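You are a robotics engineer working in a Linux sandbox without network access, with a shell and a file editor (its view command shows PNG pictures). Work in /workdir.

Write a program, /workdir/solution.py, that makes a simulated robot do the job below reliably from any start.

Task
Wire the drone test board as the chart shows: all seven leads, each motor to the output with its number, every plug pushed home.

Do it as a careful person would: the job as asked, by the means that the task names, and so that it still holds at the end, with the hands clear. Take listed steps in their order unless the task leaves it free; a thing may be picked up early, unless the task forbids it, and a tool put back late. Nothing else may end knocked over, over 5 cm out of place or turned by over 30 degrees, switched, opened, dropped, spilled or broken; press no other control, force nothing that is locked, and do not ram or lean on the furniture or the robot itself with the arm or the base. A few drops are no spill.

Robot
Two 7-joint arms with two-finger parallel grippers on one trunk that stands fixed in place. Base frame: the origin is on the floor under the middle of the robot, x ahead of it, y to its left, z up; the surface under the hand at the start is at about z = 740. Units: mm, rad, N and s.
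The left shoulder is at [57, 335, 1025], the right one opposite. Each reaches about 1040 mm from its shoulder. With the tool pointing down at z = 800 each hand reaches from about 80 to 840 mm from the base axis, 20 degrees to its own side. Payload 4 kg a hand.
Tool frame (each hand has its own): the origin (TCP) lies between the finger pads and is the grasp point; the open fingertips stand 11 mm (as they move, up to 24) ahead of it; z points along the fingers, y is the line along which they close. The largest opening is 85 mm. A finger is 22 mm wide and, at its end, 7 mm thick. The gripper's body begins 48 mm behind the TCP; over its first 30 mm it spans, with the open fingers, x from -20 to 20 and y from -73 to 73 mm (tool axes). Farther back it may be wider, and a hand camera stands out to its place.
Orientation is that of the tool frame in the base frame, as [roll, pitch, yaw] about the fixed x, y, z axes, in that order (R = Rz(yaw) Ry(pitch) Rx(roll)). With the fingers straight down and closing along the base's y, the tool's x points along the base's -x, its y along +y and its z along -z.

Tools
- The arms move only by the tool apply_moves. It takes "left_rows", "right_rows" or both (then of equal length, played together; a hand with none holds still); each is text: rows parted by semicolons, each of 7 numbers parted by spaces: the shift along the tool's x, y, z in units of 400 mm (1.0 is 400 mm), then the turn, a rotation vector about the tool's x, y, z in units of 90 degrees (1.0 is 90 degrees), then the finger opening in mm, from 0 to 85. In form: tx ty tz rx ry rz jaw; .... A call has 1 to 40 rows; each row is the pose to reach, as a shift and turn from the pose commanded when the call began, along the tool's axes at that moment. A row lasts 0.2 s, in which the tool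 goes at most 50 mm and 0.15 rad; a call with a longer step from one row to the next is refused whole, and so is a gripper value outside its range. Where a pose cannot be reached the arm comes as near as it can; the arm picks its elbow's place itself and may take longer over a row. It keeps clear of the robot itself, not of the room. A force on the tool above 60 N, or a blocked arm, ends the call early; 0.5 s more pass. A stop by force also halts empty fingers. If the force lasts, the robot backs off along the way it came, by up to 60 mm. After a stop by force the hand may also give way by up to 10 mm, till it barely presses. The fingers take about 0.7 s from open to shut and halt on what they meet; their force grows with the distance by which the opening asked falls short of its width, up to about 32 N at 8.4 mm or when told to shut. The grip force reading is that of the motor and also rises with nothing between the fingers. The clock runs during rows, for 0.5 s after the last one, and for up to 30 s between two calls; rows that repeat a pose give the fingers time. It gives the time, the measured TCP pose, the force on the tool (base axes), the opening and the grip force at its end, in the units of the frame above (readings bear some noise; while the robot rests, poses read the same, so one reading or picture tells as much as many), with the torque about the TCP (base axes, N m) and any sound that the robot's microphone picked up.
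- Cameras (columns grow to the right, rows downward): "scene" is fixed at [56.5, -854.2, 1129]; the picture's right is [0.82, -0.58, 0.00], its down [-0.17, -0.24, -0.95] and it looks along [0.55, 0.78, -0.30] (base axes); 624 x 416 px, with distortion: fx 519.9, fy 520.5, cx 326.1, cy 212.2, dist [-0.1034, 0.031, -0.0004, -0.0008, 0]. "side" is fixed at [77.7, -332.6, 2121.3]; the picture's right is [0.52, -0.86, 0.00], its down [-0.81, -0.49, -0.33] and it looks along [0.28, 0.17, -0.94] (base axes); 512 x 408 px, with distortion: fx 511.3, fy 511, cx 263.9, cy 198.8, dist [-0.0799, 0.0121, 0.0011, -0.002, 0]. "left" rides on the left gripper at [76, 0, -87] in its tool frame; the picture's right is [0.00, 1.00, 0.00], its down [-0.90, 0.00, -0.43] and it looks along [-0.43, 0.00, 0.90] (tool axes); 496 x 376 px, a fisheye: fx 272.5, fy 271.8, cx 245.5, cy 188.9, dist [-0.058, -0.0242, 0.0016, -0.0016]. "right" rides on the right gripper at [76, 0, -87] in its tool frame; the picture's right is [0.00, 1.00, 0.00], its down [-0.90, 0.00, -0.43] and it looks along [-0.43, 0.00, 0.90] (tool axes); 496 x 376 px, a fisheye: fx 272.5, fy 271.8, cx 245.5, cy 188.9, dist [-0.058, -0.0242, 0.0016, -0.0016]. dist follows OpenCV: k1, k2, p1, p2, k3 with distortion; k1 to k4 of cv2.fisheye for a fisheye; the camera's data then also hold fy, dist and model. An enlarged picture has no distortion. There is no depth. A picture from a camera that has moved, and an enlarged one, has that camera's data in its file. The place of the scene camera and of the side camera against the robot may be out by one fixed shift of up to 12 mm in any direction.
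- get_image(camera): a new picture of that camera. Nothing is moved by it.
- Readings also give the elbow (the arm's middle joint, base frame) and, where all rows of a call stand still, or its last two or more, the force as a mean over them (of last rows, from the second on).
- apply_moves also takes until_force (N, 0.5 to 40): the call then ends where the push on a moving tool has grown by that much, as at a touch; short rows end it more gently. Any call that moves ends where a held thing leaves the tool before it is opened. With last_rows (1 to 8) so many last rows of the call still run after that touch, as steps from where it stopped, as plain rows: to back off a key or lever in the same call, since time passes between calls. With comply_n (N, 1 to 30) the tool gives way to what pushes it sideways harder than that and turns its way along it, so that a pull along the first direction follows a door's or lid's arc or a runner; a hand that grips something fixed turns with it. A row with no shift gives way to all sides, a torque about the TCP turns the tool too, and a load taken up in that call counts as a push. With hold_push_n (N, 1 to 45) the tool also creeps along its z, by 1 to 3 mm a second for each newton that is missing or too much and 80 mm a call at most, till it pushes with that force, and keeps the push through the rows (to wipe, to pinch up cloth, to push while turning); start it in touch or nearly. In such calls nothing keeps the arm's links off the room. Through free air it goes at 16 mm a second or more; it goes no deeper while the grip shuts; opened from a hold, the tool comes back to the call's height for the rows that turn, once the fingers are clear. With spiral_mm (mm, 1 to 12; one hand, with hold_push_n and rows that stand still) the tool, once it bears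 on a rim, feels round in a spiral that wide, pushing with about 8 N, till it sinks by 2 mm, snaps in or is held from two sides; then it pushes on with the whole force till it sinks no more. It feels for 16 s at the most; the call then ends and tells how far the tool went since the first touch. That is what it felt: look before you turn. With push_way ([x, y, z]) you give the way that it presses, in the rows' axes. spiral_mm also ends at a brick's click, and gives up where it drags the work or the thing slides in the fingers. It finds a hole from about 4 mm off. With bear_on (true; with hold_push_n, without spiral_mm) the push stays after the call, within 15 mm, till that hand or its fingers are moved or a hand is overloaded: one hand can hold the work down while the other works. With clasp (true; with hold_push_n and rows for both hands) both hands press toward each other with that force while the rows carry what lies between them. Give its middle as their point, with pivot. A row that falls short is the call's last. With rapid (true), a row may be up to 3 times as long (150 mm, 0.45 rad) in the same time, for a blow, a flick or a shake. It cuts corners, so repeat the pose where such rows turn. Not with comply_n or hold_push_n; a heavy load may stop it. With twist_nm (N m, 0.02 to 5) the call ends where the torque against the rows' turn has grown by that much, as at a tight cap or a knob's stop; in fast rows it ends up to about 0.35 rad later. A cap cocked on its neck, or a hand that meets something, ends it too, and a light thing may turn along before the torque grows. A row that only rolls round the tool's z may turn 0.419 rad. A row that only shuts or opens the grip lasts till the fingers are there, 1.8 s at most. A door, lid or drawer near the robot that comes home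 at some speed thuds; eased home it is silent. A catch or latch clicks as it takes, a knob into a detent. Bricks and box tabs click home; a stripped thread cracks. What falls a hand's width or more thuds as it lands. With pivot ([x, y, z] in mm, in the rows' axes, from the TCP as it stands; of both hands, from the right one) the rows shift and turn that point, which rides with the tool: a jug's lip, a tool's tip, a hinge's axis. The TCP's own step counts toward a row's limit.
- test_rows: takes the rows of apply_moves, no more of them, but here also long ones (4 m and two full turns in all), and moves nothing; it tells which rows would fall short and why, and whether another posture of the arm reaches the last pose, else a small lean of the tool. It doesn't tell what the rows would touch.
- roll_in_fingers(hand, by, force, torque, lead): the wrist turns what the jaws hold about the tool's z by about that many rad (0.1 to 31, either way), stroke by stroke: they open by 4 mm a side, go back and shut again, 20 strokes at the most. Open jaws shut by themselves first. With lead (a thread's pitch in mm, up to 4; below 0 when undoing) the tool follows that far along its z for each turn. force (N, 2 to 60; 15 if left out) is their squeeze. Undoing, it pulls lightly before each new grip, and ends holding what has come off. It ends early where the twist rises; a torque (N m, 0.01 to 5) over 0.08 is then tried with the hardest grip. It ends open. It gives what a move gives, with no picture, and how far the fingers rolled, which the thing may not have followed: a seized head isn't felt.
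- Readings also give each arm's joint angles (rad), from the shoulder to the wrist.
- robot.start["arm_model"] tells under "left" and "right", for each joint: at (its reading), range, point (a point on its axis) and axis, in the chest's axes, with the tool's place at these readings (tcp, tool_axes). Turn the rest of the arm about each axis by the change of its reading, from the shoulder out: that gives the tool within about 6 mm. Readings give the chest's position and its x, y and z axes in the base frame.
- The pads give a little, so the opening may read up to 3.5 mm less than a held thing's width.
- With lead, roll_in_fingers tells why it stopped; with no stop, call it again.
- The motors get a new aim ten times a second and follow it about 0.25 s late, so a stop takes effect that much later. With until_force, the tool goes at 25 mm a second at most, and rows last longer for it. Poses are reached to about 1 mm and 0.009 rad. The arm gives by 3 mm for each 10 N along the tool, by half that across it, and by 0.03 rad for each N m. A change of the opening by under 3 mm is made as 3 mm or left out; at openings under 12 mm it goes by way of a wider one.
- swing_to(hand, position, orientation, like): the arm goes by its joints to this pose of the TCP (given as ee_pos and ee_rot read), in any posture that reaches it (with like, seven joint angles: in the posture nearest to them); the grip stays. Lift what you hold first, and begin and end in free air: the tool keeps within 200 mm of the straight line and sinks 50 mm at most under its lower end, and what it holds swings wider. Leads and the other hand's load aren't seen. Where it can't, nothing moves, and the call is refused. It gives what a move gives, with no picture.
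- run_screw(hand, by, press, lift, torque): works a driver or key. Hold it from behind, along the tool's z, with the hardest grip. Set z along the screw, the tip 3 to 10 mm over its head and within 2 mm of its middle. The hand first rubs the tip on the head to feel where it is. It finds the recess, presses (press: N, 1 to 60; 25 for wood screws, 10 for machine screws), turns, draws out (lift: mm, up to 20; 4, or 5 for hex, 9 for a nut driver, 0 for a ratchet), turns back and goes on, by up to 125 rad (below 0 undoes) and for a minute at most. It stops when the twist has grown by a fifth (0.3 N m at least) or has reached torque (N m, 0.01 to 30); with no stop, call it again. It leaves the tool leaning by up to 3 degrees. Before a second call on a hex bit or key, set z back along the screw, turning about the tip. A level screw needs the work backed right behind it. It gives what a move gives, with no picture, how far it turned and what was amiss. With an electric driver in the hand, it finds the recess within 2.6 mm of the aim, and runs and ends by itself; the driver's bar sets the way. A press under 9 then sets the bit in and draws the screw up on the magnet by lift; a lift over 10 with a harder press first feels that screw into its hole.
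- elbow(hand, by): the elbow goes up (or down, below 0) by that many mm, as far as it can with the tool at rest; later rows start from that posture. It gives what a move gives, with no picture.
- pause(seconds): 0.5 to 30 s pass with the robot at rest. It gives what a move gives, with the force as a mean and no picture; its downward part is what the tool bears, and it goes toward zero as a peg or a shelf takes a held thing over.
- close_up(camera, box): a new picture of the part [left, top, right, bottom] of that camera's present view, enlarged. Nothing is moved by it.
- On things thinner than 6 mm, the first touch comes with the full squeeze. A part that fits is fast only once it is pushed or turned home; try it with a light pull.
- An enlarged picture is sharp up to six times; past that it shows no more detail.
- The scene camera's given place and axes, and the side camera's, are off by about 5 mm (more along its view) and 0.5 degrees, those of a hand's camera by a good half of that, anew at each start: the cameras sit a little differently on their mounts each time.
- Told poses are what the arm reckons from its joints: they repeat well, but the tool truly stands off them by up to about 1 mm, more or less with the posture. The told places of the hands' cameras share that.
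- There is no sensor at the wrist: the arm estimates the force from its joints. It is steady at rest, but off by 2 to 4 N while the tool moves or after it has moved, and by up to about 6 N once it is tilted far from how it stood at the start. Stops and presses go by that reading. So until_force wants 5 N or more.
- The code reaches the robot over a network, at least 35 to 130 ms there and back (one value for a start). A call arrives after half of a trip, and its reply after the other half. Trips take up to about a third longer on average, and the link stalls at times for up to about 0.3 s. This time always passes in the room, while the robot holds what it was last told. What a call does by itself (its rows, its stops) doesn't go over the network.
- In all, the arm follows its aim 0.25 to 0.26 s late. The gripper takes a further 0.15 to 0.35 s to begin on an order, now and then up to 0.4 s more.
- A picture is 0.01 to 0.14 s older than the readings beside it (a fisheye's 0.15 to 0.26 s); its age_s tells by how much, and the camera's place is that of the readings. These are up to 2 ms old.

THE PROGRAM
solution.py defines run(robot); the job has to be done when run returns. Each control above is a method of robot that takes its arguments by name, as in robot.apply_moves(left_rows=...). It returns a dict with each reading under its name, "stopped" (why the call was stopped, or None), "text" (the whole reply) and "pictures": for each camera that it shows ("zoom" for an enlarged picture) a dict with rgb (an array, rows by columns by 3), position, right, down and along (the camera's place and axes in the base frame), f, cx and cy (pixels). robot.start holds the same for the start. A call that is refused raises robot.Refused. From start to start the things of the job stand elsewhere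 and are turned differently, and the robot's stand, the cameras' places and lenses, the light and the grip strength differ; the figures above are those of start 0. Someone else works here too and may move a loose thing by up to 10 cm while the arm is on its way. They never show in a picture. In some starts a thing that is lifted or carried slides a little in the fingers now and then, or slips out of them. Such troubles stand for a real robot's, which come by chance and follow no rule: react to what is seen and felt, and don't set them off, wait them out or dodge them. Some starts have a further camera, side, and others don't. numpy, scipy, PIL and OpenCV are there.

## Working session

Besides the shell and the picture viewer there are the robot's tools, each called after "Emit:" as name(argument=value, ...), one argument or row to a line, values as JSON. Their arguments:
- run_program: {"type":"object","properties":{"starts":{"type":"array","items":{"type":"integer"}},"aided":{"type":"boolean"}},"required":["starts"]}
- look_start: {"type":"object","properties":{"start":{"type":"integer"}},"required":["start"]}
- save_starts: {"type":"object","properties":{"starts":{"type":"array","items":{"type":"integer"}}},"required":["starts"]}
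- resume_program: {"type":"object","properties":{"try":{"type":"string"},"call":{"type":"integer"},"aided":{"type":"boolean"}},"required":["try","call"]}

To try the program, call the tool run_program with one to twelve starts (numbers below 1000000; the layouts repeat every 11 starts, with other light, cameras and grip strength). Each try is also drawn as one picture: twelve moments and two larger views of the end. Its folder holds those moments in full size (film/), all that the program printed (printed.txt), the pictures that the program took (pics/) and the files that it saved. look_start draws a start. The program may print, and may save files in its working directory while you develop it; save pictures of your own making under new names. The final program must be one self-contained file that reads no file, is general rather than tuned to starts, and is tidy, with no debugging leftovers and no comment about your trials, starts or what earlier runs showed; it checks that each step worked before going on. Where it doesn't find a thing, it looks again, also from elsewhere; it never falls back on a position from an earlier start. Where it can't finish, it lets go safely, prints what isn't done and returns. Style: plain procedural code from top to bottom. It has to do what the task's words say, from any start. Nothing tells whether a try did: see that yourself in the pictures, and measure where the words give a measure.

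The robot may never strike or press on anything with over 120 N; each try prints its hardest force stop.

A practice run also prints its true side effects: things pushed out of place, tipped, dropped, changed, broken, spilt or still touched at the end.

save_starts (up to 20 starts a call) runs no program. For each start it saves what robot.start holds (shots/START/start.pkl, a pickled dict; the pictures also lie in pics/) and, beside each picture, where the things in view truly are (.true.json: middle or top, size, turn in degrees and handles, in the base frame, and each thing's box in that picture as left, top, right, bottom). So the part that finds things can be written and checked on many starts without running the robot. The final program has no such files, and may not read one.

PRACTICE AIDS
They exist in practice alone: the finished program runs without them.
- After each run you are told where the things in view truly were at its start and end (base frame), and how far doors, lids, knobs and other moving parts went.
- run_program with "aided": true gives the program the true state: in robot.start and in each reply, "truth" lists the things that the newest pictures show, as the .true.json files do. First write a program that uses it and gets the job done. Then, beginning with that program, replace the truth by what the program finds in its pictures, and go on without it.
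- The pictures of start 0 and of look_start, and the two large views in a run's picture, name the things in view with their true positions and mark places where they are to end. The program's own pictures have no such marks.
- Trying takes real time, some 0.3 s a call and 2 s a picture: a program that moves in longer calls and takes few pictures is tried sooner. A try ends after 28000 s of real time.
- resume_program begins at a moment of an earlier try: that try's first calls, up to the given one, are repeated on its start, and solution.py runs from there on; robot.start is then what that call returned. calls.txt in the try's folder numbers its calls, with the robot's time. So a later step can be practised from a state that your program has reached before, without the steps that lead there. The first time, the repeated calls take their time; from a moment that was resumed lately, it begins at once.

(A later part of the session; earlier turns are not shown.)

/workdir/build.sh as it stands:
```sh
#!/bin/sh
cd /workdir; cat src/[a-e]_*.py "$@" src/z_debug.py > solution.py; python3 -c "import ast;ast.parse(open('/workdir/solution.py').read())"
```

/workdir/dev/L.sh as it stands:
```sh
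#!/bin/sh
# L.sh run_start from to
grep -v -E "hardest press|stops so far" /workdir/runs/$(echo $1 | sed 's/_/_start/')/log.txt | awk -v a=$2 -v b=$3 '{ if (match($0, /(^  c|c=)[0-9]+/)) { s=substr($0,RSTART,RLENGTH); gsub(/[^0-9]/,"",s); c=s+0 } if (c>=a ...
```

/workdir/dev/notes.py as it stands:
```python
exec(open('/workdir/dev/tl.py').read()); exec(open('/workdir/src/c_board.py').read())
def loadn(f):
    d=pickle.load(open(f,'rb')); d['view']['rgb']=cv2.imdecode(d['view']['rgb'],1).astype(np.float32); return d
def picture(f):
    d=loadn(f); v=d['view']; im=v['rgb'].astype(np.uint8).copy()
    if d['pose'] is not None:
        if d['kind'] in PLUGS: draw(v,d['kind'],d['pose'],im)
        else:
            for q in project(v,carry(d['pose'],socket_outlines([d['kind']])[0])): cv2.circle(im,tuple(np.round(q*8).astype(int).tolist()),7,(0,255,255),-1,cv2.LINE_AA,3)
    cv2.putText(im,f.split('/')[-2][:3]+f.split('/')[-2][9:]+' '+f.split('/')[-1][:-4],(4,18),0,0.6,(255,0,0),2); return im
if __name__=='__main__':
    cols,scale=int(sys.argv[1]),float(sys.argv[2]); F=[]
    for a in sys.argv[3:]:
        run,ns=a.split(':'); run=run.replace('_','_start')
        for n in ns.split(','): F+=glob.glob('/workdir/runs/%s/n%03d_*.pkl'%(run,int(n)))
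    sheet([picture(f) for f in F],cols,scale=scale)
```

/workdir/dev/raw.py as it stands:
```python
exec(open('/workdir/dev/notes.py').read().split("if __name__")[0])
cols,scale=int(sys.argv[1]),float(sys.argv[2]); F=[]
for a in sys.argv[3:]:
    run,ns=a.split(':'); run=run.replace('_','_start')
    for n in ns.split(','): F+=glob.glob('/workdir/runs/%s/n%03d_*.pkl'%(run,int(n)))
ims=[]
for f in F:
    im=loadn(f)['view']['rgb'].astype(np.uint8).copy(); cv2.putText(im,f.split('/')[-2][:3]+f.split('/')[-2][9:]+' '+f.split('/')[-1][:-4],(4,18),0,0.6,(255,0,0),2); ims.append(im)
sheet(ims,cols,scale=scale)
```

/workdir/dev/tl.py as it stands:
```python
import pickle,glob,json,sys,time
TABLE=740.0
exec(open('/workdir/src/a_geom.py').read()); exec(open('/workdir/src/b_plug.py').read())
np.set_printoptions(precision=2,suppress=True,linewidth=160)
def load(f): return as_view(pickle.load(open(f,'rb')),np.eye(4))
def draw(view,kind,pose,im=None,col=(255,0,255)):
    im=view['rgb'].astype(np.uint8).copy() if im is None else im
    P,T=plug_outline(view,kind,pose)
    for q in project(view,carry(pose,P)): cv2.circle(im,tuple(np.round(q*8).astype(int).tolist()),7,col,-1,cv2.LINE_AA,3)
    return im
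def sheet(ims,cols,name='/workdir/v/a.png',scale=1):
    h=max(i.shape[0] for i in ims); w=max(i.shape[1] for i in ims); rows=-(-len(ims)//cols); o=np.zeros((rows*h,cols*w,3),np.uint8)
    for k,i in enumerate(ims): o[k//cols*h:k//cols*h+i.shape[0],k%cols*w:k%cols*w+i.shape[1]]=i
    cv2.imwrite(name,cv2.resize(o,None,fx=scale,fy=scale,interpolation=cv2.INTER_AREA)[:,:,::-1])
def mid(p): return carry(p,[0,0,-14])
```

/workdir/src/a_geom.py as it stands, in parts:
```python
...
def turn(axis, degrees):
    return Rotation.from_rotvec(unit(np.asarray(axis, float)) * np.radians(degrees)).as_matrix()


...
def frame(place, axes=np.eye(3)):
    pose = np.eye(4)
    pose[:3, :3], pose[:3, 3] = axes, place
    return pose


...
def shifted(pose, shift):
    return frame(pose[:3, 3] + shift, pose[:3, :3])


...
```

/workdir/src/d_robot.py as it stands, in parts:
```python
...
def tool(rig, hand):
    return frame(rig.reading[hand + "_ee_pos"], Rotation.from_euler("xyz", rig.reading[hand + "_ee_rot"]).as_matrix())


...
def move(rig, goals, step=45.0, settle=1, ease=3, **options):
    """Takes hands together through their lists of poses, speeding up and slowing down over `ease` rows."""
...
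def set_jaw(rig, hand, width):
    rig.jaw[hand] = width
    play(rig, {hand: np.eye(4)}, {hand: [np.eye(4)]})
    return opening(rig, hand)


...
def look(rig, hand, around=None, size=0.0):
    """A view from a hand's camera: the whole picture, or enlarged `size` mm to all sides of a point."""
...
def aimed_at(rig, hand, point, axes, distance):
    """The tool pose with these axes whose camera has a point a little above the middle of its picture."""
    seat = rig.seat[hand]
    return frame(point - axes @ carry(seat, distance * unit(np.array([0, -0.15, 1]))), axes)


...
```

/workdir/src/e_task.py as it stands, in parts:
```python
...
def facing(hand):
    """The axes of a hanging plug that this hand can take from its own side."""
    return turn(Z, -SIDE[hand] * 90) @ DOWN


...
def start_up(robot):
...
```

View /workdir/runs/023_start10/film.png

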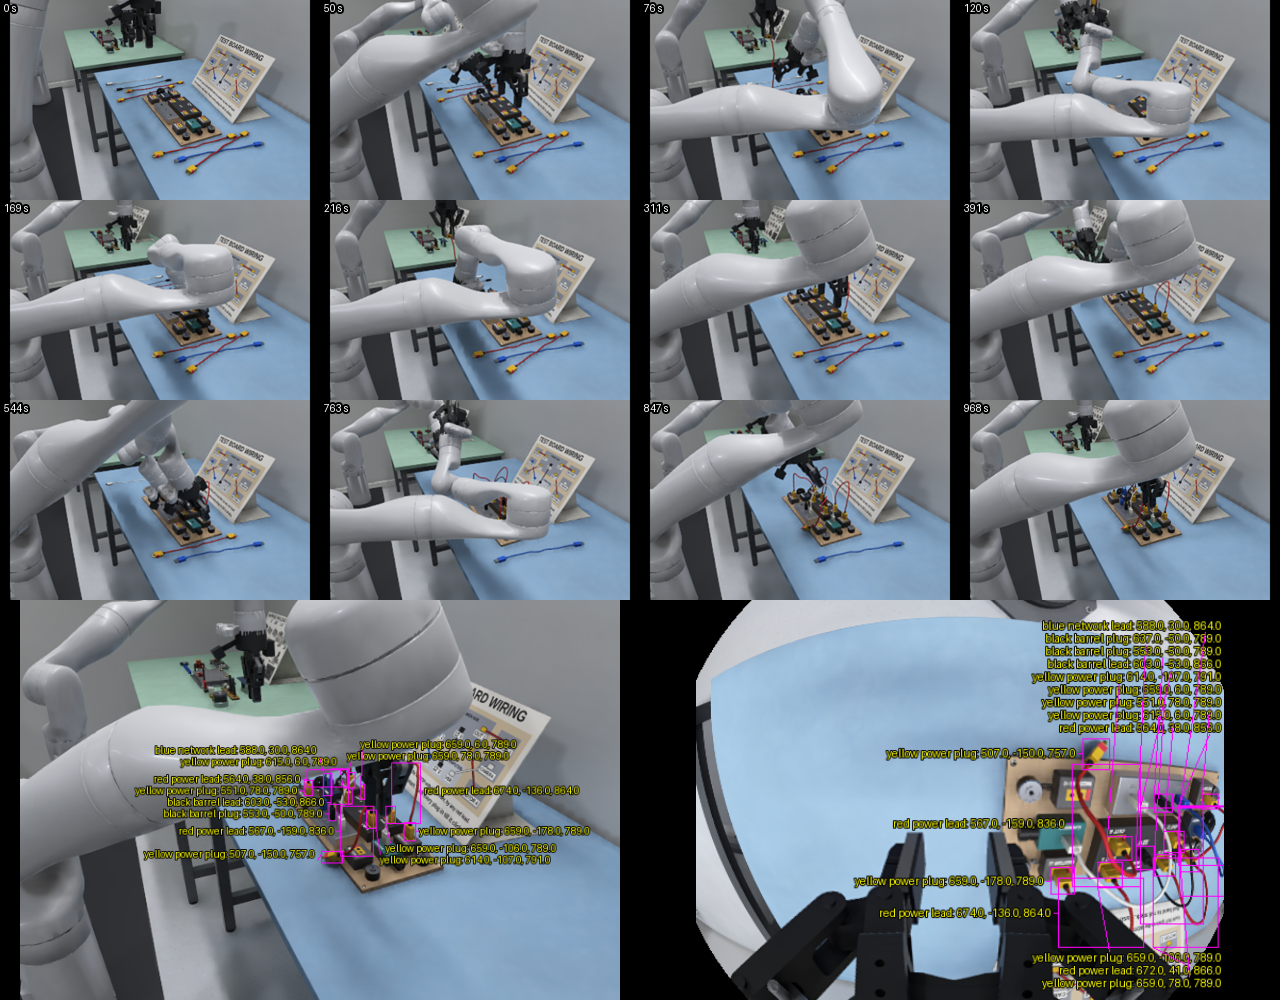

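```bash
cd /workdir; dev/L.sh 023_10 456 486 230; dev/L.sh 023_4 278 286 250; ls runs/023_start10/film
```

```text
 c456 t=799.7 l [544.9 -96.9 859.9] q=[1.5 -1.6 -1.3 -1.8] sw=52 w=17.1 | r [520.4 -266.2 876.6] q=[2.2 -1.4 -0.6 -1.8] sw=29 w=17.1
 c457 t=801.3 elbow 'left', 'by': -103.97144736487941} l [545. -96.8 859.8] q=[1.5 -1.2 -1.7 -1.8] sw=81 w=17.1
 c458 t=803.1 l [545.7 -96.4 828.5] q=[1.5 -1.2 -1.6 -1.8] sw=81 w=17.1
n112 t=803.1 c=459 held white at [552.3 -96.3 812.5] axis [-0. -0. -1.] yaw -0 share=0.96 moved=[0. -0. 0.1 -0. -0. 0. ] grip=[0.1 0.1 0.6 0.3 0. 0.1]
n113 t=803.1 c=459 socket USB share=1.0 off=[0.25 0.64 0.62]
 c460 t=805.0 l [546.5 -96.5 818.5] q=[1.5 -1.2 -1.6 -1.8] sw=81 w=17.1
t=805.0 c=460 above tip=[0.19 -0.16 1.72]
 c461 t=806.0 l [546.2 -96.4 813.9] q=[1.5 -1.2 -1.6 -1.8] sw=81 w=17.1
t=806.0 c=461 push tip=[0.01 0.01 -2.86] force=[-1.3 1.4 8.8] tilt=[-0.26 -0. -0.02]
 c462 t=806.9 l [546.4 -96.3 812.1] q=[1.5 -1.2 -1.6 -1.8] sw=81 w=17.1
t=806.9 c=462 push tip=[0.09 -0.05 -4.69] force=[-2.7 2.3 13.2] tilt=[-0.36 0.17 -0.08]
 c463 t=807.9 l [546.3 -96.5 811.2] q=[1.5 -1.2 -1.6 -1.8] sw=81 w=17.1
t=807.9 c=463 push tip=[0.18 -0.39 -5.55] force=[-2.5 3.6 16.7] tilt=[-0.12 -0.01 -0.1 ]
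 c464 t=808.9 l [546.2 -96.1 806.8] q=[1.5 -1.2 -1.6 -1.8] sw=81 w=17.1
 >> heard: snap
t=808.9 c=464 push tip=[0.08 -0.06 -9.95] force=[-2.7 2.2 17.9] tilt=[0.08 0.28 -0.09]
 c465 t=809.9 l [546.2 -96.1 806.8] q=[1.5 -1.2 -1.6 -1.8] sw=81 w=17.1
t=809.9 c=465 eased tip=[0.08 0.03 -9.95] force=[0.3 -1. 1.3] grip=36.8
 c466 t=811.2 l [546.1 -96.1 806.8] q=[1.5 -1.2 -1.6 -1.8] sw=81 w=30.8
 c467 t=813.0 l [476.9 -96.9 967. ] q=[1.5 -1.5 -1.7 -1.8] sw=72 w=30.8
 c468 t=816.0 l [505.3 311. 964.5] q=[1.6 -2.1 -1.7 -1. ] sw=82 w=30.8
t=816.0 c=468 seated USB 
 c469 t=817.6 r [599.6 -177.5 861.6] q=[2. -1.5 -0.7 -1.7] sw=35 w=17.1
 c470 t=819.9 elbow 'right', 'by': -185.02326416216331} r [599.2 -177.9 861.1] q=[2. -1.3 -1.5 -1.6] sw=80 w=17.1
 c471 t=821.7 r [600. -177.7 828. ] q=[2. -1.2 -1.5 -1.6] sw=80 w=17.1
n114 t=821.7 c=472 held white at [606.7 -178.1 811.7] axis [-0.01 -0. -1. ] yaw -0 share=0.48 moved=[-0. 0. -0.1 -0.2 0. 0. ] grip=[0. -1. 0.3 0.3 0.1 0. ]
n115 t=821.7 c=472 socket CAMERA share=0.64 off=[0.13 0.07 0.64]
 c473 t=823.4 r [600.3 -177.9 818.4] q=[2. -1.2 -1.4 -1.7] sw=79 w=17.1
t=823.4 c=473 above tip=[0.39 -0.16 1.87]
 c474 t=824.4 r [599. -178.1 813.6] q=[2. -1.2 -1.4 -1.7] sw=79 w=17.1
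t=824.4 c=474 push tip=[-0.83 -0.43 -2.91] force=[-3.5 -1.8 9.7] tilt=[0.13 0.06 0.01]
 c475 t=839.7 {'hold_push_n': 12, 'spiral_mm': 4} r [596.9 -179.4 811. ] q=[2. -1.1 -1.4 -1.8] sw=76 w=16.7
 >> the right tool went since the first touch: [-1.9, -1.4, -2.6]
 >> stopped in row 3 (right hand): it sank and bears again, or is held from two sides; the commanded pose is now the measured one
t=839.7 c=475 spiral tip=[-0.96 -0.51 -5.12] force=[0.1 -1.8 -0.1]
 c476 t=840.7 r [597.4 -179.1 811.1] q=[2. -1.1 -1.4 -1.7] sw=76 w=16.7
t=840.7 c=476 push tip=[-0.93 -0.54 -5.13] force=[-2.8 -2.1 8.9] tilt=[-1.58 3.06 0.16]
 c477 t=841.7 r [597.7 -178.5 810.8] q=[2. -1.1 -1.4 -1.7] sw=75 w=16.7
t=841.7 c=477 push tip=[-0.91 -0.58 -5.48] force=[-4.8 -3.2 15.3] tilt=[-1. 2.36 -0.34]
 c478 t=842.7 r [598.7 -178.1 807.1] q=[2. -1.2 -1.4 -1.7] sw=76 w=16.7
 >> heard: snap
t=842.7 c=478 push tip=[-0.82 -0.17 -9.36] force=[-2.9 -1.4 14.8] tilt=[-0.1 1.95 -0.14]
 c479 t=843.6 r [598.7 -178.2 807.1] q=[2. -1.2 -1.4 -1.7] sw=76 w=16.7
t=843.6 c=479 eased tip=[-0.82 -0.27 -9.36] force=[0.3 -1.2 1.1] grip=36.7
 c480 t=844.8 r [598.8 -178.2 807. ] q=[2. -1.2 -1.4 -1.7] sw=76 w=30.8
 c481 t=846.6 r [527.6 -179.4 966. ] q=[2. -1.6 -1.5 -1.7] sw=74 w=30.8
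 >> heard: pop, thud
 c482 t=848.5 r [505.1 -310. 964.9] q=[1.6 -2. -1.7 -1. ] sw=83 w=30.8
t=848.5 c=482 seated CAMERA 
 c483 t=850.4 l [505.4 310.2 964.6] q=[1.6 -2.1 -1.7 -1. ] sw=81 w=85.1 | r [505.3 -309.3 965. ] q=[1.6 -2. -1.8 -1. ] sw=83 w=85.1
n116 t=850.4 c=484 survey None found=[]
n117 t=850.4 c=485 survey None found=[(0.78, 769.0, -364.0), (0.73, 488.0, -318.0)]
 c486 t=852.7 l [503.9 309.7 965.4] q=[1.6 -2.1 -1.7 -1. ] sw=81 w=85.1 | r [487.7 -318.1 965.5] q=[1.7 -2.1 -1.7 -1. ] sw=83 w=35.3
n065 t=466.8 c=278 lying red at [509.9 -264.2 744.5] axis [-0.95 0.31 0.06] yaw -18 TRUE [0.4 -0.1 -0. ] tilt 90/86 merits=[0.88 0.91 0.92 0.34 0.44 0.47] edge=False band=-0.95
 c279 t=469.2 r [509.9 -264.3 784.3] q=[1.8 -1.8 -1.4 -1.5] sw=78 w=32.0
 c280 t=471.1 {'until_force': 8} r [510.2 -263.2 772.8] q=[1.8 -1.8 -1.4 -1.5] sw=77 w=31.6
 >> stopped in row 6 (right hand): the force on the tool changed by as much as was asked; the commanded pose now lies on the row's line, as far along as the tool got
 c281 t=472.2 r [510.4 -264.5 798.8] q=[1.8 -1.8 -1.4 -1.5] sw=78 w=32.0
 c282 t=473.6 r [510.6 -264.5 797.8] q=[1.8 -1.8 -1.4 -1.5] sw=78 w=0.0
 c283 t=476.4 {'until_force': 6} r [510.1 -264.8 774.6] q=[1.8 -1.8 -1.4 -1.5] sw=77 w=0.0
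 >> stopped in row 11 (right hand): the force on the tool changed by as much as was asked; the commanded pose now lies on the row's line, as far along as the tool got
 c284 t=478.9 r [502.2 -288.2 805. ] q=[1.8 -1.8 -1.4 -1.5] sw=77 w=0.0
t=478.9 c=284 TROUBLE the fingers had no room beside the plug grip={'left': None, 'right': None} stuck=0
 c285 t=480.5 pause {'seconds': 1} 
 c286 t=481.6 l [505.4 309.6 964.9] q=[1.6 -2.1 -1.7 -1. ] sw=81 w=85.0
00_0s.png
01_50s.png
02_76s.png
03_120s.png
04_169s.png
05_216s.png
06_311s.png
07_391s.png
08_544s.png
09_763s.png
10_847s.png
11_968s.png
```

```bash
cd /workdir; ls runs/023_start10 | grep -E "n1[01]" | tr '\n' ' '; python3 dev/notes.py 4 0.8 023_4:23,65,93 023_10:110,111,112,113,114,115,116,117,118
```

```text
n100_hanging.pkl n101_wide.pkl n102_second.pkl n103_closer.pkl n104_held.pkl n105_hanging.pkl n106_wide.pkl n107_second.pkl n108_closer.pkl n109_held.pkl n110_held.pkl n111_held.pkl n112_held.pkl n113_socket.pkl n114_held.pkl n115_socket.pkl n116_survey.pkl n117_survey.pkl n118_lying.pkl n119_hanging.pkl 
```

View /workdir/v/a.png

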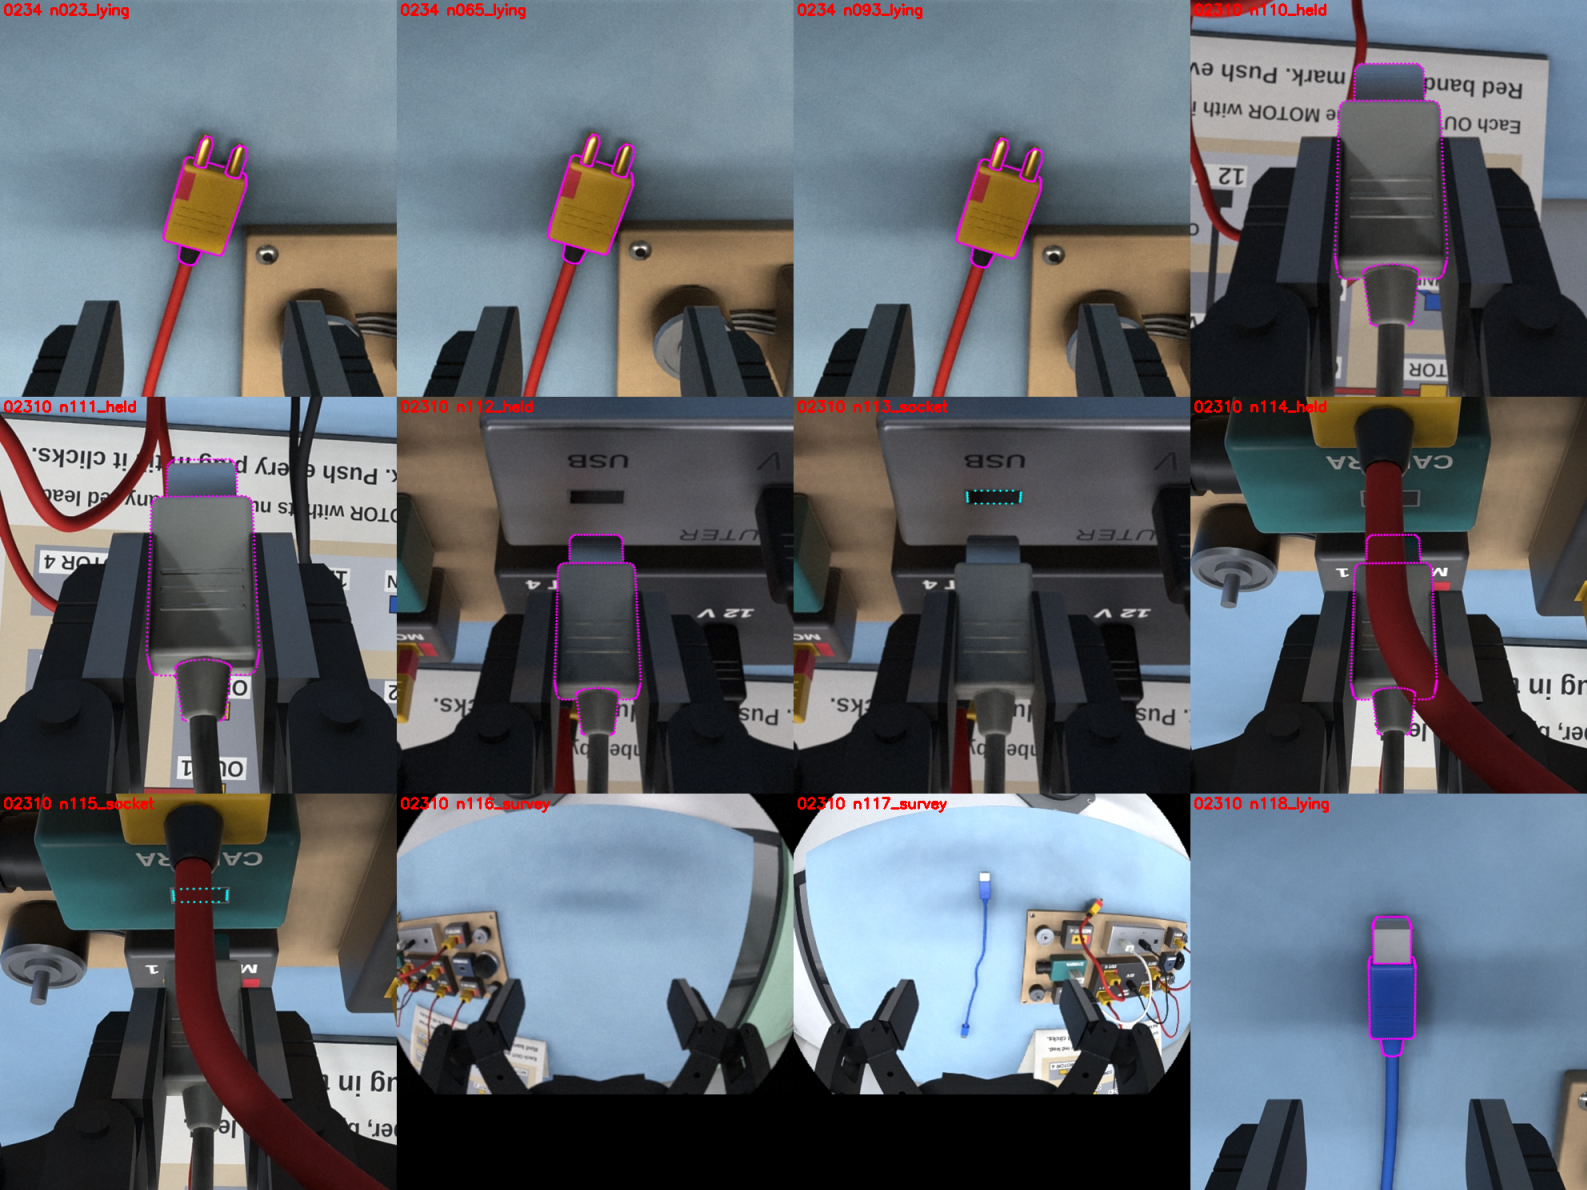

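```bash
cd /workdir; grep " board " runs/023_start10/log.txt; cat > dev/r5.py <<'E'

def run(robot):
    rig = start_up(robot)
    rig.jaw["right"] = 31
    def snap(n):
        p = robot.close_up(camera="scene", box=[250, 130, 470, 350])["pictures"]["zoom"]["rgb"]; cv2.imwrite("s%d.png" % n, p[..., ::-1])
        p = look(rig, "left", np.array([590, -160, 850.]), 120)["rgb"]; cv2.imwrite("l%d.png" % n, p[..., ::-1])
        p = look(rig, "right")["rgb"]; cv2.imwrite("r%d.png" % n, p[..., ::-1])
    move(rig, {"left": [aimed_at(rig, "left", np.array([590, -160, 850.]), facing("left") @ turn(Y, -25), 330)]})
    snap(0)
    at = tool(rig, "right")
    back = at @ frame([0, 0, -45])
    move(rig, {"right": [back]}, step=5, until_force=8)
    snap(1)
    out = shifted(back, [-10, -55, 5])
    move(rig, {"right": [out]}, step=5, until_force=8)
    snap(2)
    out = shifted(back, [-20, -110, 10])
    move(rig, {"right": [out]}, step=5, until_force=8)
    snap(3)
    move(rig, {"right": [shifted(out, [-40, 0, 100])]}, step=5, until_force=8)
    snap(4)
E
./build.sh dev/r5.py
```

```text
t=53.6 c=20 board board=[605.  -50.7 776.6   0.    0.   -0.1] left=[-1.8 -0.5  2.1 -0.2 -0.1 -0.1] right=[ 1.7  0.2 -0.5  0.3 -0.2  0.1]
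```

Emit:
resume_program(
  try="023_start10",
  call=480,
  aided=true,
)

```text
start 10: the program ran to its end; ended at 859 s after 22 calls; force stops 0; side effects: ib power four lead is still touched; picture: runs/024_start10/film.png
truly, at the start (base frame, mm): red power lead middle [558.0, 186.0, 743.0]; yellow power plug middle [415.0, 165.0, 745.0], turned -82.0 degrees; yellow power plug middle [701.0, 206.0, 745.0], turned -82.0 degrees; red power lead middle [571.0, -273.0, 743.0]; yellow power plug middle [428.0, -263.0, 745.0], turned -94.0 degrees; yellow power plug middle [715.0, -284.0, 745.0], turned -94.0 degrees; red power lead middle [625.0, 241.0, 743.0]; yellow power plug middle [481.0, 246.0, 745.0], turned -92.0 degrees; yellow power plug middle [769.0, 235.0, 745.0], turned -92.0 degrees; red power lead middle [630.0, -328.0, 745.0]; yellow power plug middle [493.0, -371.0, 745.0], turned -71.0 degrees; yellow power plug middle [770.0, -293.0, 745.0], turned -78.0 degrees; black barrel lead middle [582.0, 291.0, 743.0]; black barrel plug middle [438.0, 289.0, 745.0], turned -89.0 degrees; black barrel plug middle [726.0, 293.0, 745.0], turned -89.0 degrees; blue network lead middle [629.0, -333.0, 744.0]
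truly, at the end (base frame, mm): red power lead middle [674.0, -136.0, 864.0]; yellow power plug middle [659.0, -106.0, 789.0], turned 90.0 degrees; yellow power plug middle [659.0, -178.0, 789.0], turned 90.0 degrees; red power lead middle [573.0, 42.0, 863.0]; yellow power plug middle [615.0, 6.0, 789.0], turned 90.0 degrees; yellow power plug middle [551.0, 78.0, 789.0], turned 90.0 degrees; red power lead middle [672.0, 41.0, 866.0]; yellow power plug middle [659.0, 78.0, 789.0], turned 90.0 degrees; yellow power plug middle [659.0, 6.0, 789.0], turned 90.0 degrees; red power lead middle [556.0, -152.0, 862.0]; yellow power plug middle [550.0, -178.0, 790.0], turned 90.0 degrees; yellow power plug middle [613.0, -107.0, 790.0], turned 90.0 degrees; black barrel lead middle [603.0, -53.0, 866.0]; black barrel plug middle [553.0, -50.0, 789.0], turned 90.0 degrees; black barrel plug middle [637.0, -50.0, 789.0], turned 90.0 degrees; blue network lead middle [629.0, -333.0, 744.0]
[ WARN:0@929.949] global loadsave.cpp:1063 imwrite_ Unsupported depth image for selected encoder is fallbacked to CV_8U.
```

```bash
cd /workdir/runs/024_start10; cut -c1-220 log.txt; python3 - <<'E'
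import cv2,numpy as np
rows=[np.hstack([cv2.resize(cv2.imread('%s%d.png'%(c,n)),(390,390)) for n in (0,1,3,4)]) for c in 'slr']
cv2.imwrite('/workdir/v/a.png',np.vstack(rows))
E
```

```text
  c3 t=848.6 apply  l [ 589.5  -45.3 1048.6] q=[ 0.9 -1.9 -1.7  0.5] sw=102 F=[1.7, 1.2, -1.5] w=85.1
  c7 t=851.7 apply {'until_force': 8} r [ 579.5 -180.3  835.6] q=[ 2.  -1.2 -1.4 -1.7] sw=75 F=[2.2, -2.3, -5.1] w=30.4
     >> stopped in row 12 (right hand): the force on the tool changed by as much as was asked; the commanded pose now lies on the row's line, as far along as the tool got
  c11 t=854.4 apply {'until_force': 8} r [ 574.9 -203.4  840.8] q=[ 2.1 -1.2 -1.4 -1.7] sw=74 F=[2.4, 0.9, -2.3] w=30.8
     >> stopped in row 9 (right hand): the force on the tool changed by as much as was asked; the commanded pose now lies on the row's line, as far along as the tool got
  c15 t=856.9 apply {'until_force': 8} r [ 570.6 -226.8  841.6] q=[ 2.1 -1.3 -1.4 -1.7] sw=74 F=[3.1, 1.9, -4.6] w=30.4
     >> stopped in row 8 (right hand): the force on the tool changed by as much as was asked; the commanded pose now lies on the row's line, as far along as the tool got
  c19 t=858.4 apply {'until_force': 8} r [ 569.9 -228.7  842.5] q=[ 2.1 -1.3 -1.4 -1.7] sw=73 F=[3.8, 1.7, -3.7] w=30.4
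     >> stopped in row 4 (right hand): the force on the tool changed by as much as was asked; the commanded pose now lies on the row's line, as far along as the tool got
real 31 s
```

View /workdir/v/a.png

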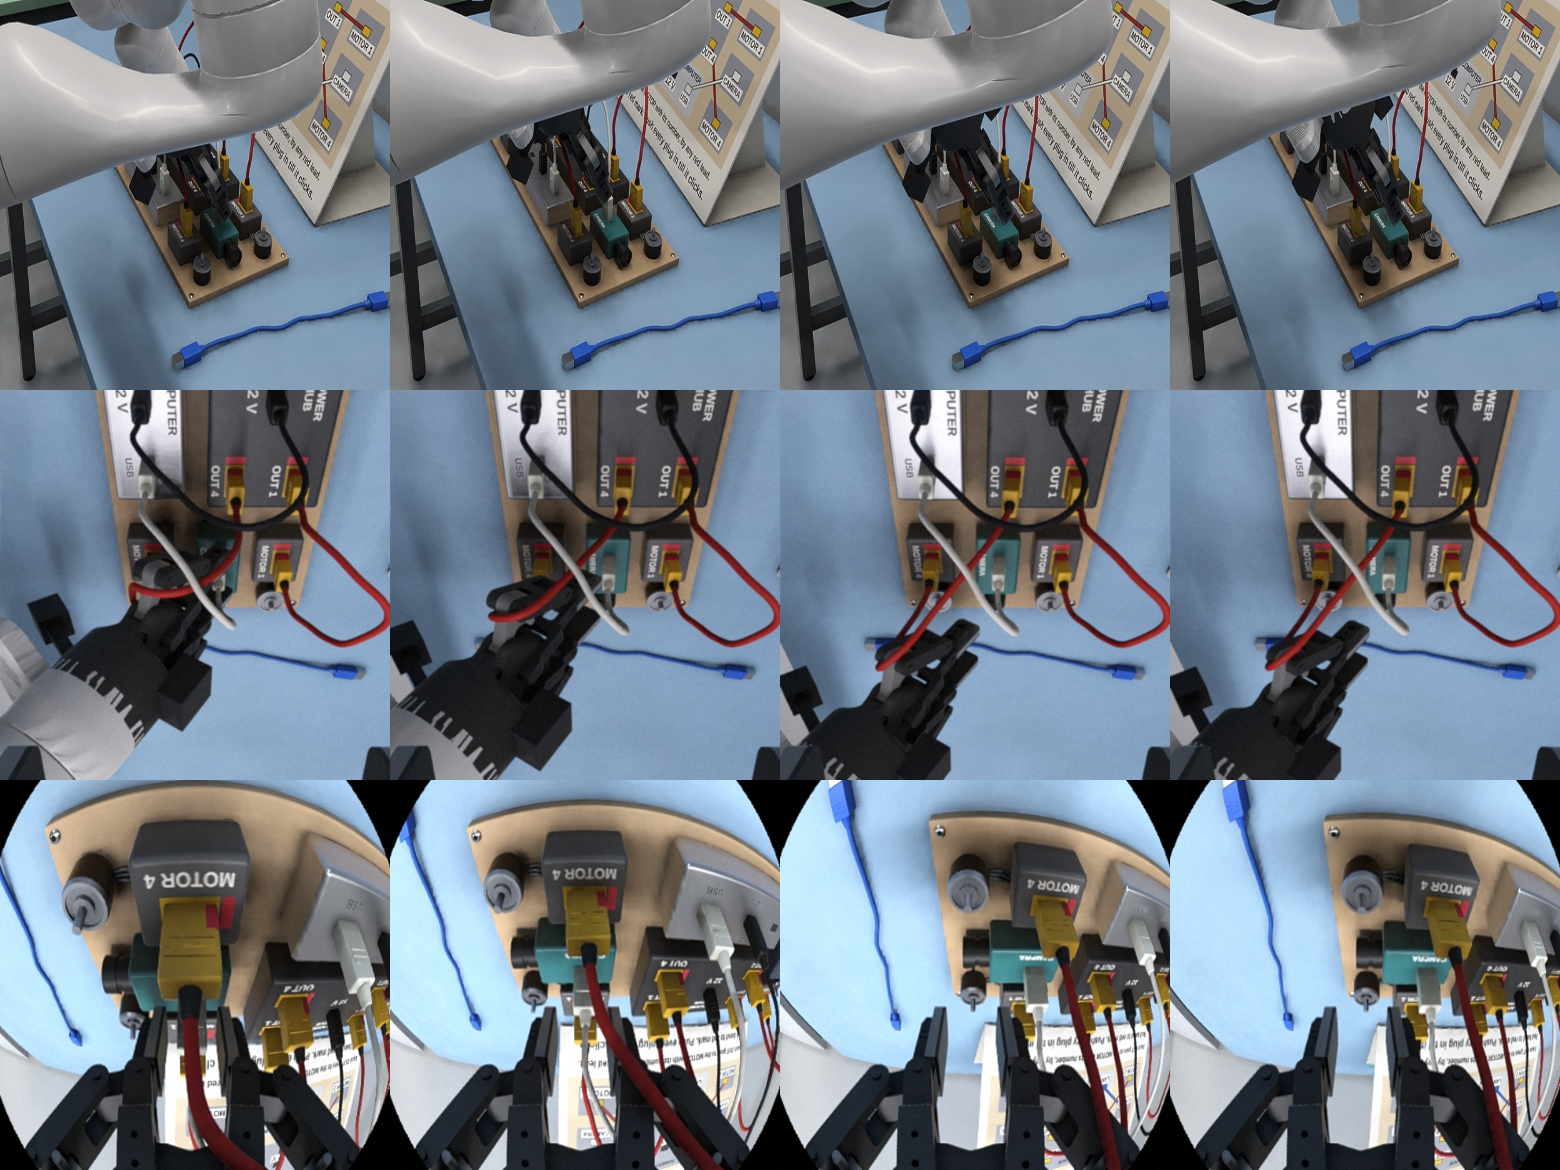

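```bash
cd /workdir; cat > dev/r5.py <<'E'

def run(robot):
    rig = start_up(robot)
    rig.jaw["right"] = 31
    def snap(n):
        p = look(rig, "left", np.array([590, -160, 850.]), 90)["rgb"]; cv2.imwrite("l%d.png" % n, p[..., ::-1].astype(np.uint8))
    move(rig, {"left": [aimed_at(rig, "left", np.array([590, -160, 850.]), facing("left") @ turn(Y, -25), 330)]})
    at = tool(rig, "right")
    back = at @ frame([0, 0, -28])
    move(rig, {"right": [back]}, step=5, until_force=8)
    snap(0)
    set_jaw(rig, "right", 0)
    snap(1)
    move(rig, {"right": [at @ frame([0, 0, -45]), shifted(at @ frame([0, 0, -130]), 50 * Z)]}, step=5, until_force=8)
    snap(2)
    if rig.reading["stopped"]:
        move(rig, {"right": [back]}, step=10)
        lean = frame(back[:3, 3] + [0, -30, 0], turn(X, -35) @ back[:3, :3])
        move(rig, {"right": [lean]}, step=5, until_force=8)
        snap(3)
        move(rig, {"right": [shifted(lean, [-20, -80, 80])]}, step=5, until_force=8)
        snap(4)
E
./build.sh dev/r5.py; cat > dev/sheet.py <<'E'
import cv2,numpy as np,sys,glob
F=[f for a in sys.argv[2:] for f in sorted(glob.glob(a))]; c=int(sys.argv[1])
I=[cv2.resize(cv2.imread(f),(1560//c,1560//c)) for f in F]; I+=[0*I[0]]*(-len(I)%c)
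cv2.imwrite('/workdir/v/a.png',np.vstack([np.hstack(I[i:i+c]) for i in range(0,len(I),c)]))
E
```

```text
(no output)
```

Emit:
resume_program(
  try="023_start10",
  call=480,
  aided=true,
)

```text
start 10: the program ran to its end; ended at 859 s after 14 calls; force stops 0; side effects: ib power four lead is still touched; ib video lead is still touched; picture: runs/025_start10/film.png
truly, at the start (base frame, mm): red power lead middle [558.0, 186.0, 743.0]; yellow power plug middle [415.0, 165.0, 745.0], turned -82.0 degrees; yellow power plug middle [701.0, 206.0, 745.0], turned -82.0 degrees; red power lead middle [571.0, -273.0, 743.0]; yellow power plug middle [428.0, -263.0, 745.0], turned -94.0 degrees; yellow power plug middle [715.0, -284.0, 745.0], turned -94.0 degrees; red power lead middle [625.0, 241.0, 743.0]; yellow power plug middle [481.0, 246.0, 745.0], turned -92.0 degrees; yellow power plug middle [769.0, 235.0, 745.0], turned -92.0 degrees; red power lead middle [630.0, -328.0, 745.0]; yellow power plug middle [493.0, -371.0, 745.0], turned -71.0 degrees; yellow power plug middle [770.0, -293.0, 745.0], turned -78.0 degrees; black barrel lead middle [582.0, 291.0, 743.0]; black barrel plug middle [438.0, 289.0, 745.0], turned -89.0 degrees; black barrel plug middle [726.0, 293.0, 745.0], turned -89.0 degrees; blue network lead middle [629.0, -333.0, 744.0]
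truly, at the end (base frame, mm): red power lead middle [674.0, -136.0, 864.0]; yellow power plug middle [659.0, -106.0, 789.0], turned 90.0 degrees; yellow power plug middle [659.0, -178.0, 789.0], turned 90.0 degrees; red power lead middle [573.0, 42.0, 863.0]; yellow power plug middle [615.0, 6.0, 789.0], turned 90.0 degrees; yellow power plug middle [551.0, 78.0, 789.0], turned 90.0 degrees; red power lead middle [672.0, 41.0, 866.0]; yellow power plug middle [659.0, 78.0, 789.0], turned 90.0 degrees; yellow power plug middle [659.0, 6.0, 789.0], turned 90.0 degrees; red power lead middle [567.0, -128.0, 860.0]; yellow power plug middle [551.0, -178.0, 789.0], turned 90.0 degrees; yellow power plug middle [615.0, -106.0, 789.0], turned 90.0 degrees; black barrel lead middle [603.0, -53.0, 866.0]; black barrel plug middle [553.0, -50.0, 789.0], turned 90.0 degrees; black barrel plug middle [637.0, -50.0, 789.0], turned 90.0 degrees; blue network lead middle [629.0, -333.0, 744.0]
```

```bash
cd /workdir; cut -c1-170 runs/025_start10/log.txt; python3 dev/sheet.py 5 'runs/025_start10/l?.png'
```

```text
  c3 t=848.5 apply  l [ 589.7  -44.9 1048.8] q=[ 0.9 -1.9 -1.7  0.5] sw=102 F=[1.4, 1.6, -0.6] w=85.1
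  c4 t=850.9 apply {'until_force': 8} r [ 584.  -178.3  829.8] q=[ 2.  -1.2 -1.4 -1.7] sw=75 F=[1.1, 0.5, -2.2] w=30.8
  c6 t=852.4 apply  r [ 584.1 -178.2  830.9] q=[ 2.  -1.2 -1.4 -1.7] sw=75 F=[0.7, 0.9, -1.3] w=2.7
  c8 t=854.0 apply {'until_force': 8} r [ 581.  -178.9  834. ] q=[ 2.  -1.2 -1.4 -1.7] sw=76 F=[1.0, -1.0, -2.7] w=2.7
     >> heard: pop
     >> stopped in row 4 (right hand): the force on the tool changed by as much as was asked; the commanded pose now lies on the row's line, as far along as the tool got
  c10 t=855.4 apply  r [ 583.6 -177.9  832.9] q=[ 2.  -1.2 -1.4 -1.7] sw=76 F=[0.0, -0.2, 1.4] w=2.7
  c11 t=857.2 apply {'until_force': 8} r [ 583.6 -184.7  832.2] q=[ 2.  -1.3 -1.5 -1.7] sw=68 F=[1.9, 3.6, 0.4] w=2.3
     >> stopped in row 6 (right hand): the force on the tool changed by as much as was asked; the commanded pose now lies on the row's line, as far along as the tool got
  c13 t=858.8 apply {'until_force': 8} r [ 582.2 -187.5  833.7] q=[ 1.9 -1.3 -1.6 -1.7] sw=67 F=[1.4, 2.8, -1.0] w=2.3
     >> stopped in row 5 (right hand): the force on the tool changed by as much as was asked; the commanded pose now lies on the row's line, as far along as the tool got
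real 28 s
```

View /workdir/v/a.png

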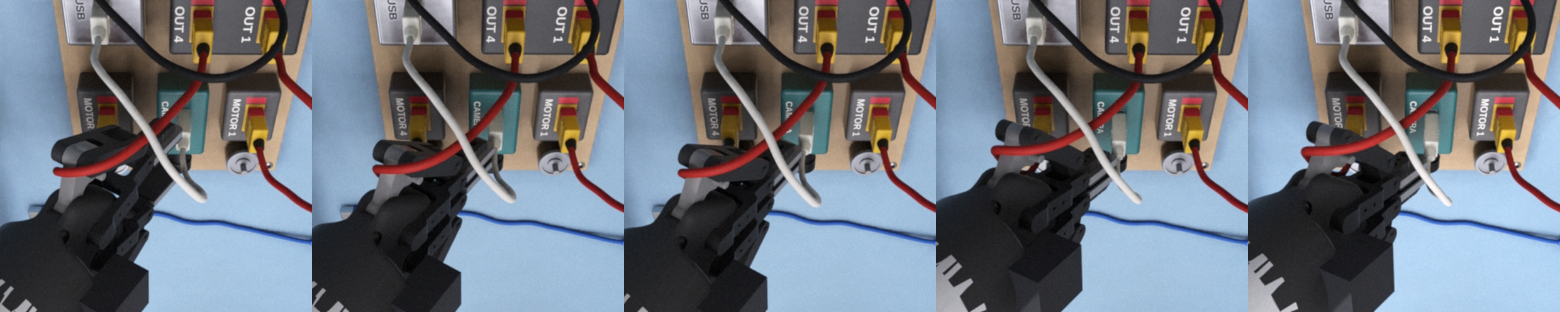

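```bash
cd /workdir; A=""; for r in 023_4 023_5 023_6 023_7 023_8 023_10 018_0 018_1 018_2 018_3; do n=$(grep -E "socket (CAMERA|SCANNER)" runs/$(echo $r | sed 's/_/_start/')/log.txt | cut -c2-4 | tr '\n' ',' | sed 's/,$//'); A="$A $r:$n"; done; python3 dev/raw.py 6 0.52 $A
```

```text
(no output)
```

View /workdir/v/a.png

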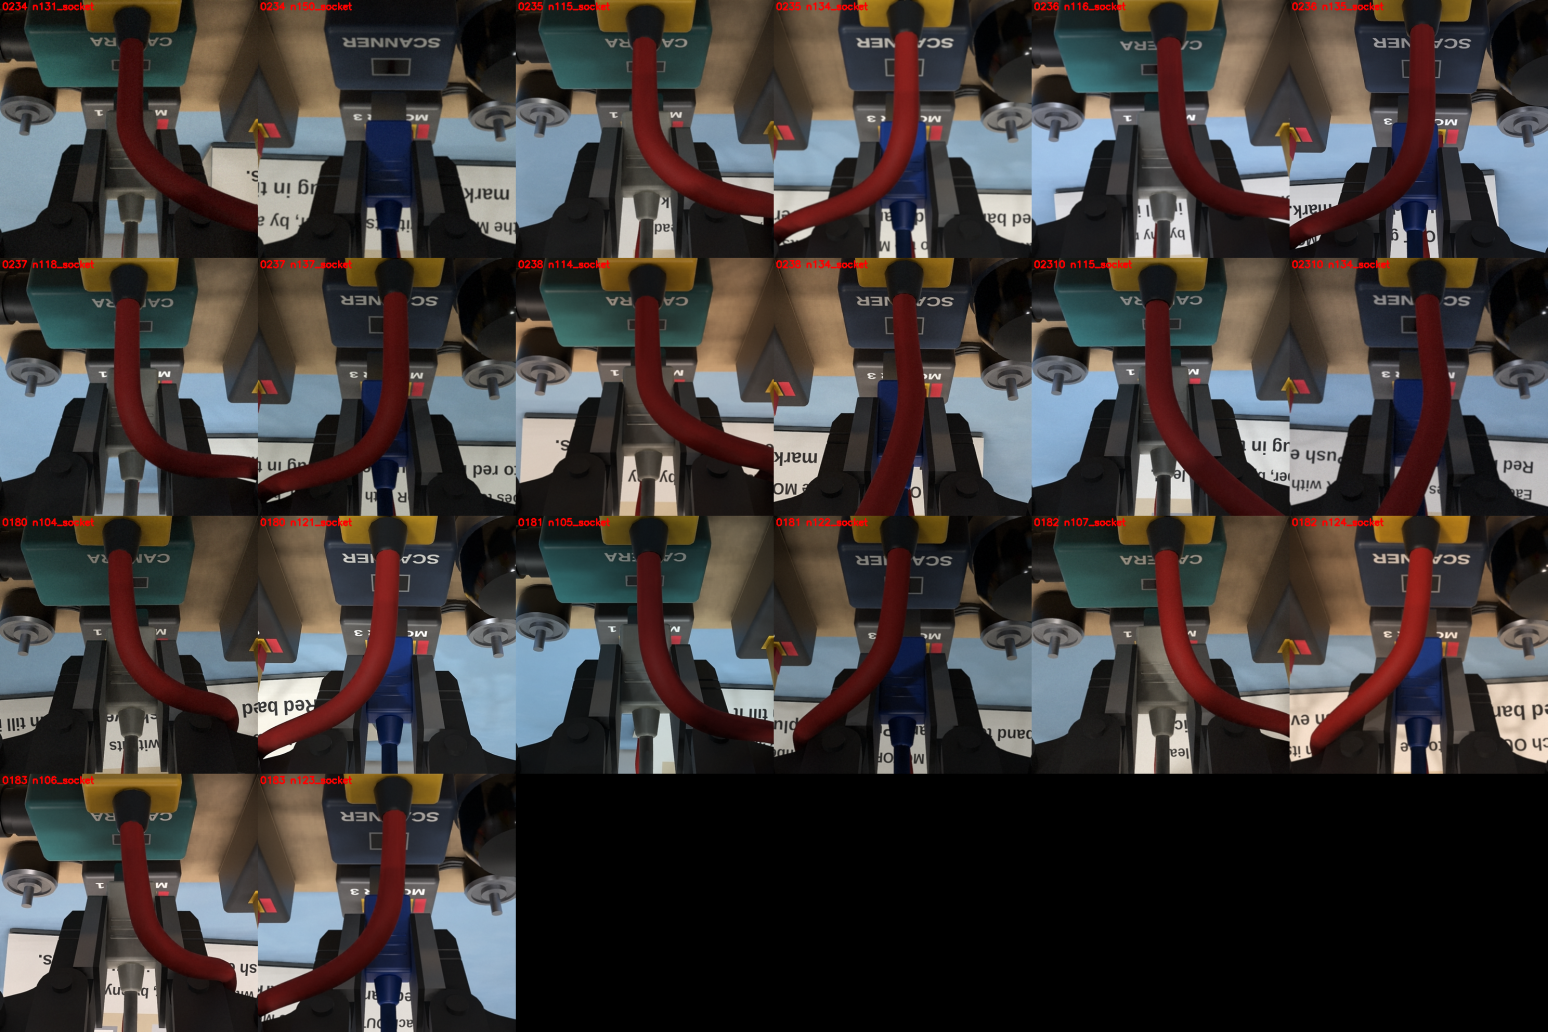

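```bash
cd /workdir; cat > dev/r5.py <<'E'

def run(robot):
    rig = start_up(robot)
    rig.jaw["right"] = 31
    def snap(n):
        p = look(rig, "left", np.array([590, -190, 850.]), 110)["rgb"]; cv2.imwrite("l%d.png" % n, p[..., ::-1].astype(np.uint8))
    move(rig, {"left": [aimed_at(rig, "left", np.array([590, -160, 850.]), facing("left") @ turn(Y, -45), 330)]})
    at = tool(rig, "right")
    back = at @ frame([0, 0, -28])
    move(rig, {"right": [back]}, step=5, until_force=8)
    snap(0)
    out = shifted(back, [0, -45, 0])
    move(rig, {"right": [out]}, step=5, until_force=8)
    snap(1)
    lean = frame(back[:3, 3] + [0, -85, -10], turn(X, -40) @ back[:3, :3])
    move(rig, {"right": [lean]}, step=5, until_force=8)
    snap(2)
    move(rig, {"right": [shifted(lean, [-10, -50, 15])]}, step=5, until_force=8)
    snap(3)
    move(rig, {"right": [shifted(lean, [-20, -80, 100])]}, step=5, until_force=8)
    snap(4)
E
./build.sh dev/r5.py
```

```text
(no output)
```

Emit:
resume_program(
  try="023_start10",
  call=480,
  aided=true,
)

```text
start 10: the program ran to its end; ended at 866 s after 13 calls; force stops 0; side effects: none; picture: runs/026_start10/film.png
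truly, at the start (base frame, mm): red power lead middle [558.0, 186.0, 743.0]; yellow power plug middle [415.0, 165.0, 745.0], turned -82.0 degrees; yellow power plug middle [701.0, 206.0, 745.0], turned -82.0 degrees; red power lead middle [571.0, -273.0, 743.0]; yellow power plug middle [428.0, -263.0, 745.0], turned -94.0 degrees; yellow power plug middle [715.0, -284.0, 745.0], turned -94.0 degrees; red power lead middle [625.0, 241.0, 743.0]; yellow power plug middle [481.0, 246.0, 745.0], turned -92.0 degrees; yellow power plug middle [769.0, 235.0, 745.0], turned -92.0 degrees; red power lead middle [630.0, -328.0, 745.0]; yellow power plug middle [493.0, -371.0, 745.0], turned -71.0 degrees; yellow power plug middle [770.0, -293.0, 745.0], turned -78.0 degrees; black barrel lead middle [582.0, 291.0, 743.0]; black barrel plug middle [438.0, 289.0, 745.0], turned -89.0 degrees; black barrel plug middle [726.0, 293.0, 745.0], turned -89.0 degrees; blue network lead middle [629.0, -333.0, 744.0]
truly, at the end (base frame, mm): red power lead middle [674.0, -136.0, 864.0]; yellow power plug middle [659.0, -106.0, 789.0], turned 90.0 degrees; yellow power plug middle [659.0, -178.0, 789.0], turned 90.0 degrees; red power lead middle [573.0, 42.0, 863.0]; yellow power plug middle [615.0, 6.0, 789.0], turned 90.0 degrees; yellow power plug middle [551.0, 78.0, 789.0], turned 90.0 degrees; red power lead middle [672.0, 41.0, 866.0]; yellow power plug middle [659.0, 78.0, 789.0], turned 90.0 degrees; yellow power plug middle [659.0, 6.0, 789.0], turned 90.0 degrees; red power lead middle [575.0, -156.0, 860.0]; yellow power plug middle [550.0, -178.0, 789.0], turned 90.0 degrees; yellow power plug middle [615.0, -106.0, 789.0], turned 90.0 degrees; black barrel lead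 middle [603.0, -53.0, 866.0]; black barrel plug middle [553.0, -50.0, 789.0], turned 90.0 degrees; black barrel plug middle [637.0, -50.0, 789.0], turned 90.0 degrees; blue network lead middle [629.0, -333.0, 744.0]
```

```bash
cd /workdir; cut -c1-170 runs/026_start10/log.txt; python3 dev/sheet.py 5 'runs/026_start10/l?.png'
```

```text
  c3 t=848.8 apply  l [590.2  16.3 997.9] q=[ 1.4 -1.9 -1.4  0.4] sw=115 F=[4.0, 1.4, -0.3] w=85.1
  c4 t=851.1 apply {'until_force': 8} r [ 584.2 -178.7  830. ] q=[ 2.  -1.2 -1.4 -1.7] sw=75 F=[0.4, 0.2, -2.0] w=30.8
  c6 t=853.8 apply {'until_force': 8} r [ 583.4 -205.1  830.8] q=[ 2.1 -1.2 -1.4 -1.7] sw=75 F=[0.7, 2.0, -0.5] w=31.2
     >> stopped in row 10 (right hand): the force on the tool changed by as much as was asked; the commanded pose now lies on the row's line, as far along as the tool got
  c8 t=857.4 apply {'until_force': 8} r [ 584.  -263.3  824.5] q=[ 1.9 -1.3 -1.7 -1.6] sw=56 F=[0.8, 1.9, 5.9] w=31.2
     >> heard: pop
  c10 t=860.9 apply {'until_force': 8} r [ 573.1 -314.6  834.1] q=[ 2.  -1.3 -1.7 -1.6] sw=54 F=[-0.3, 0.8, 0.7] w=30.8
  c12 t=865.9 apply {'until_force': 8} r [ 563.2 -344.1  920.7] q=[ 2.1 -1.4 -1.7 -1.4] sw=52 F=[-0.9, -0.9, 0.0] w=30.8
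real 37 s
```

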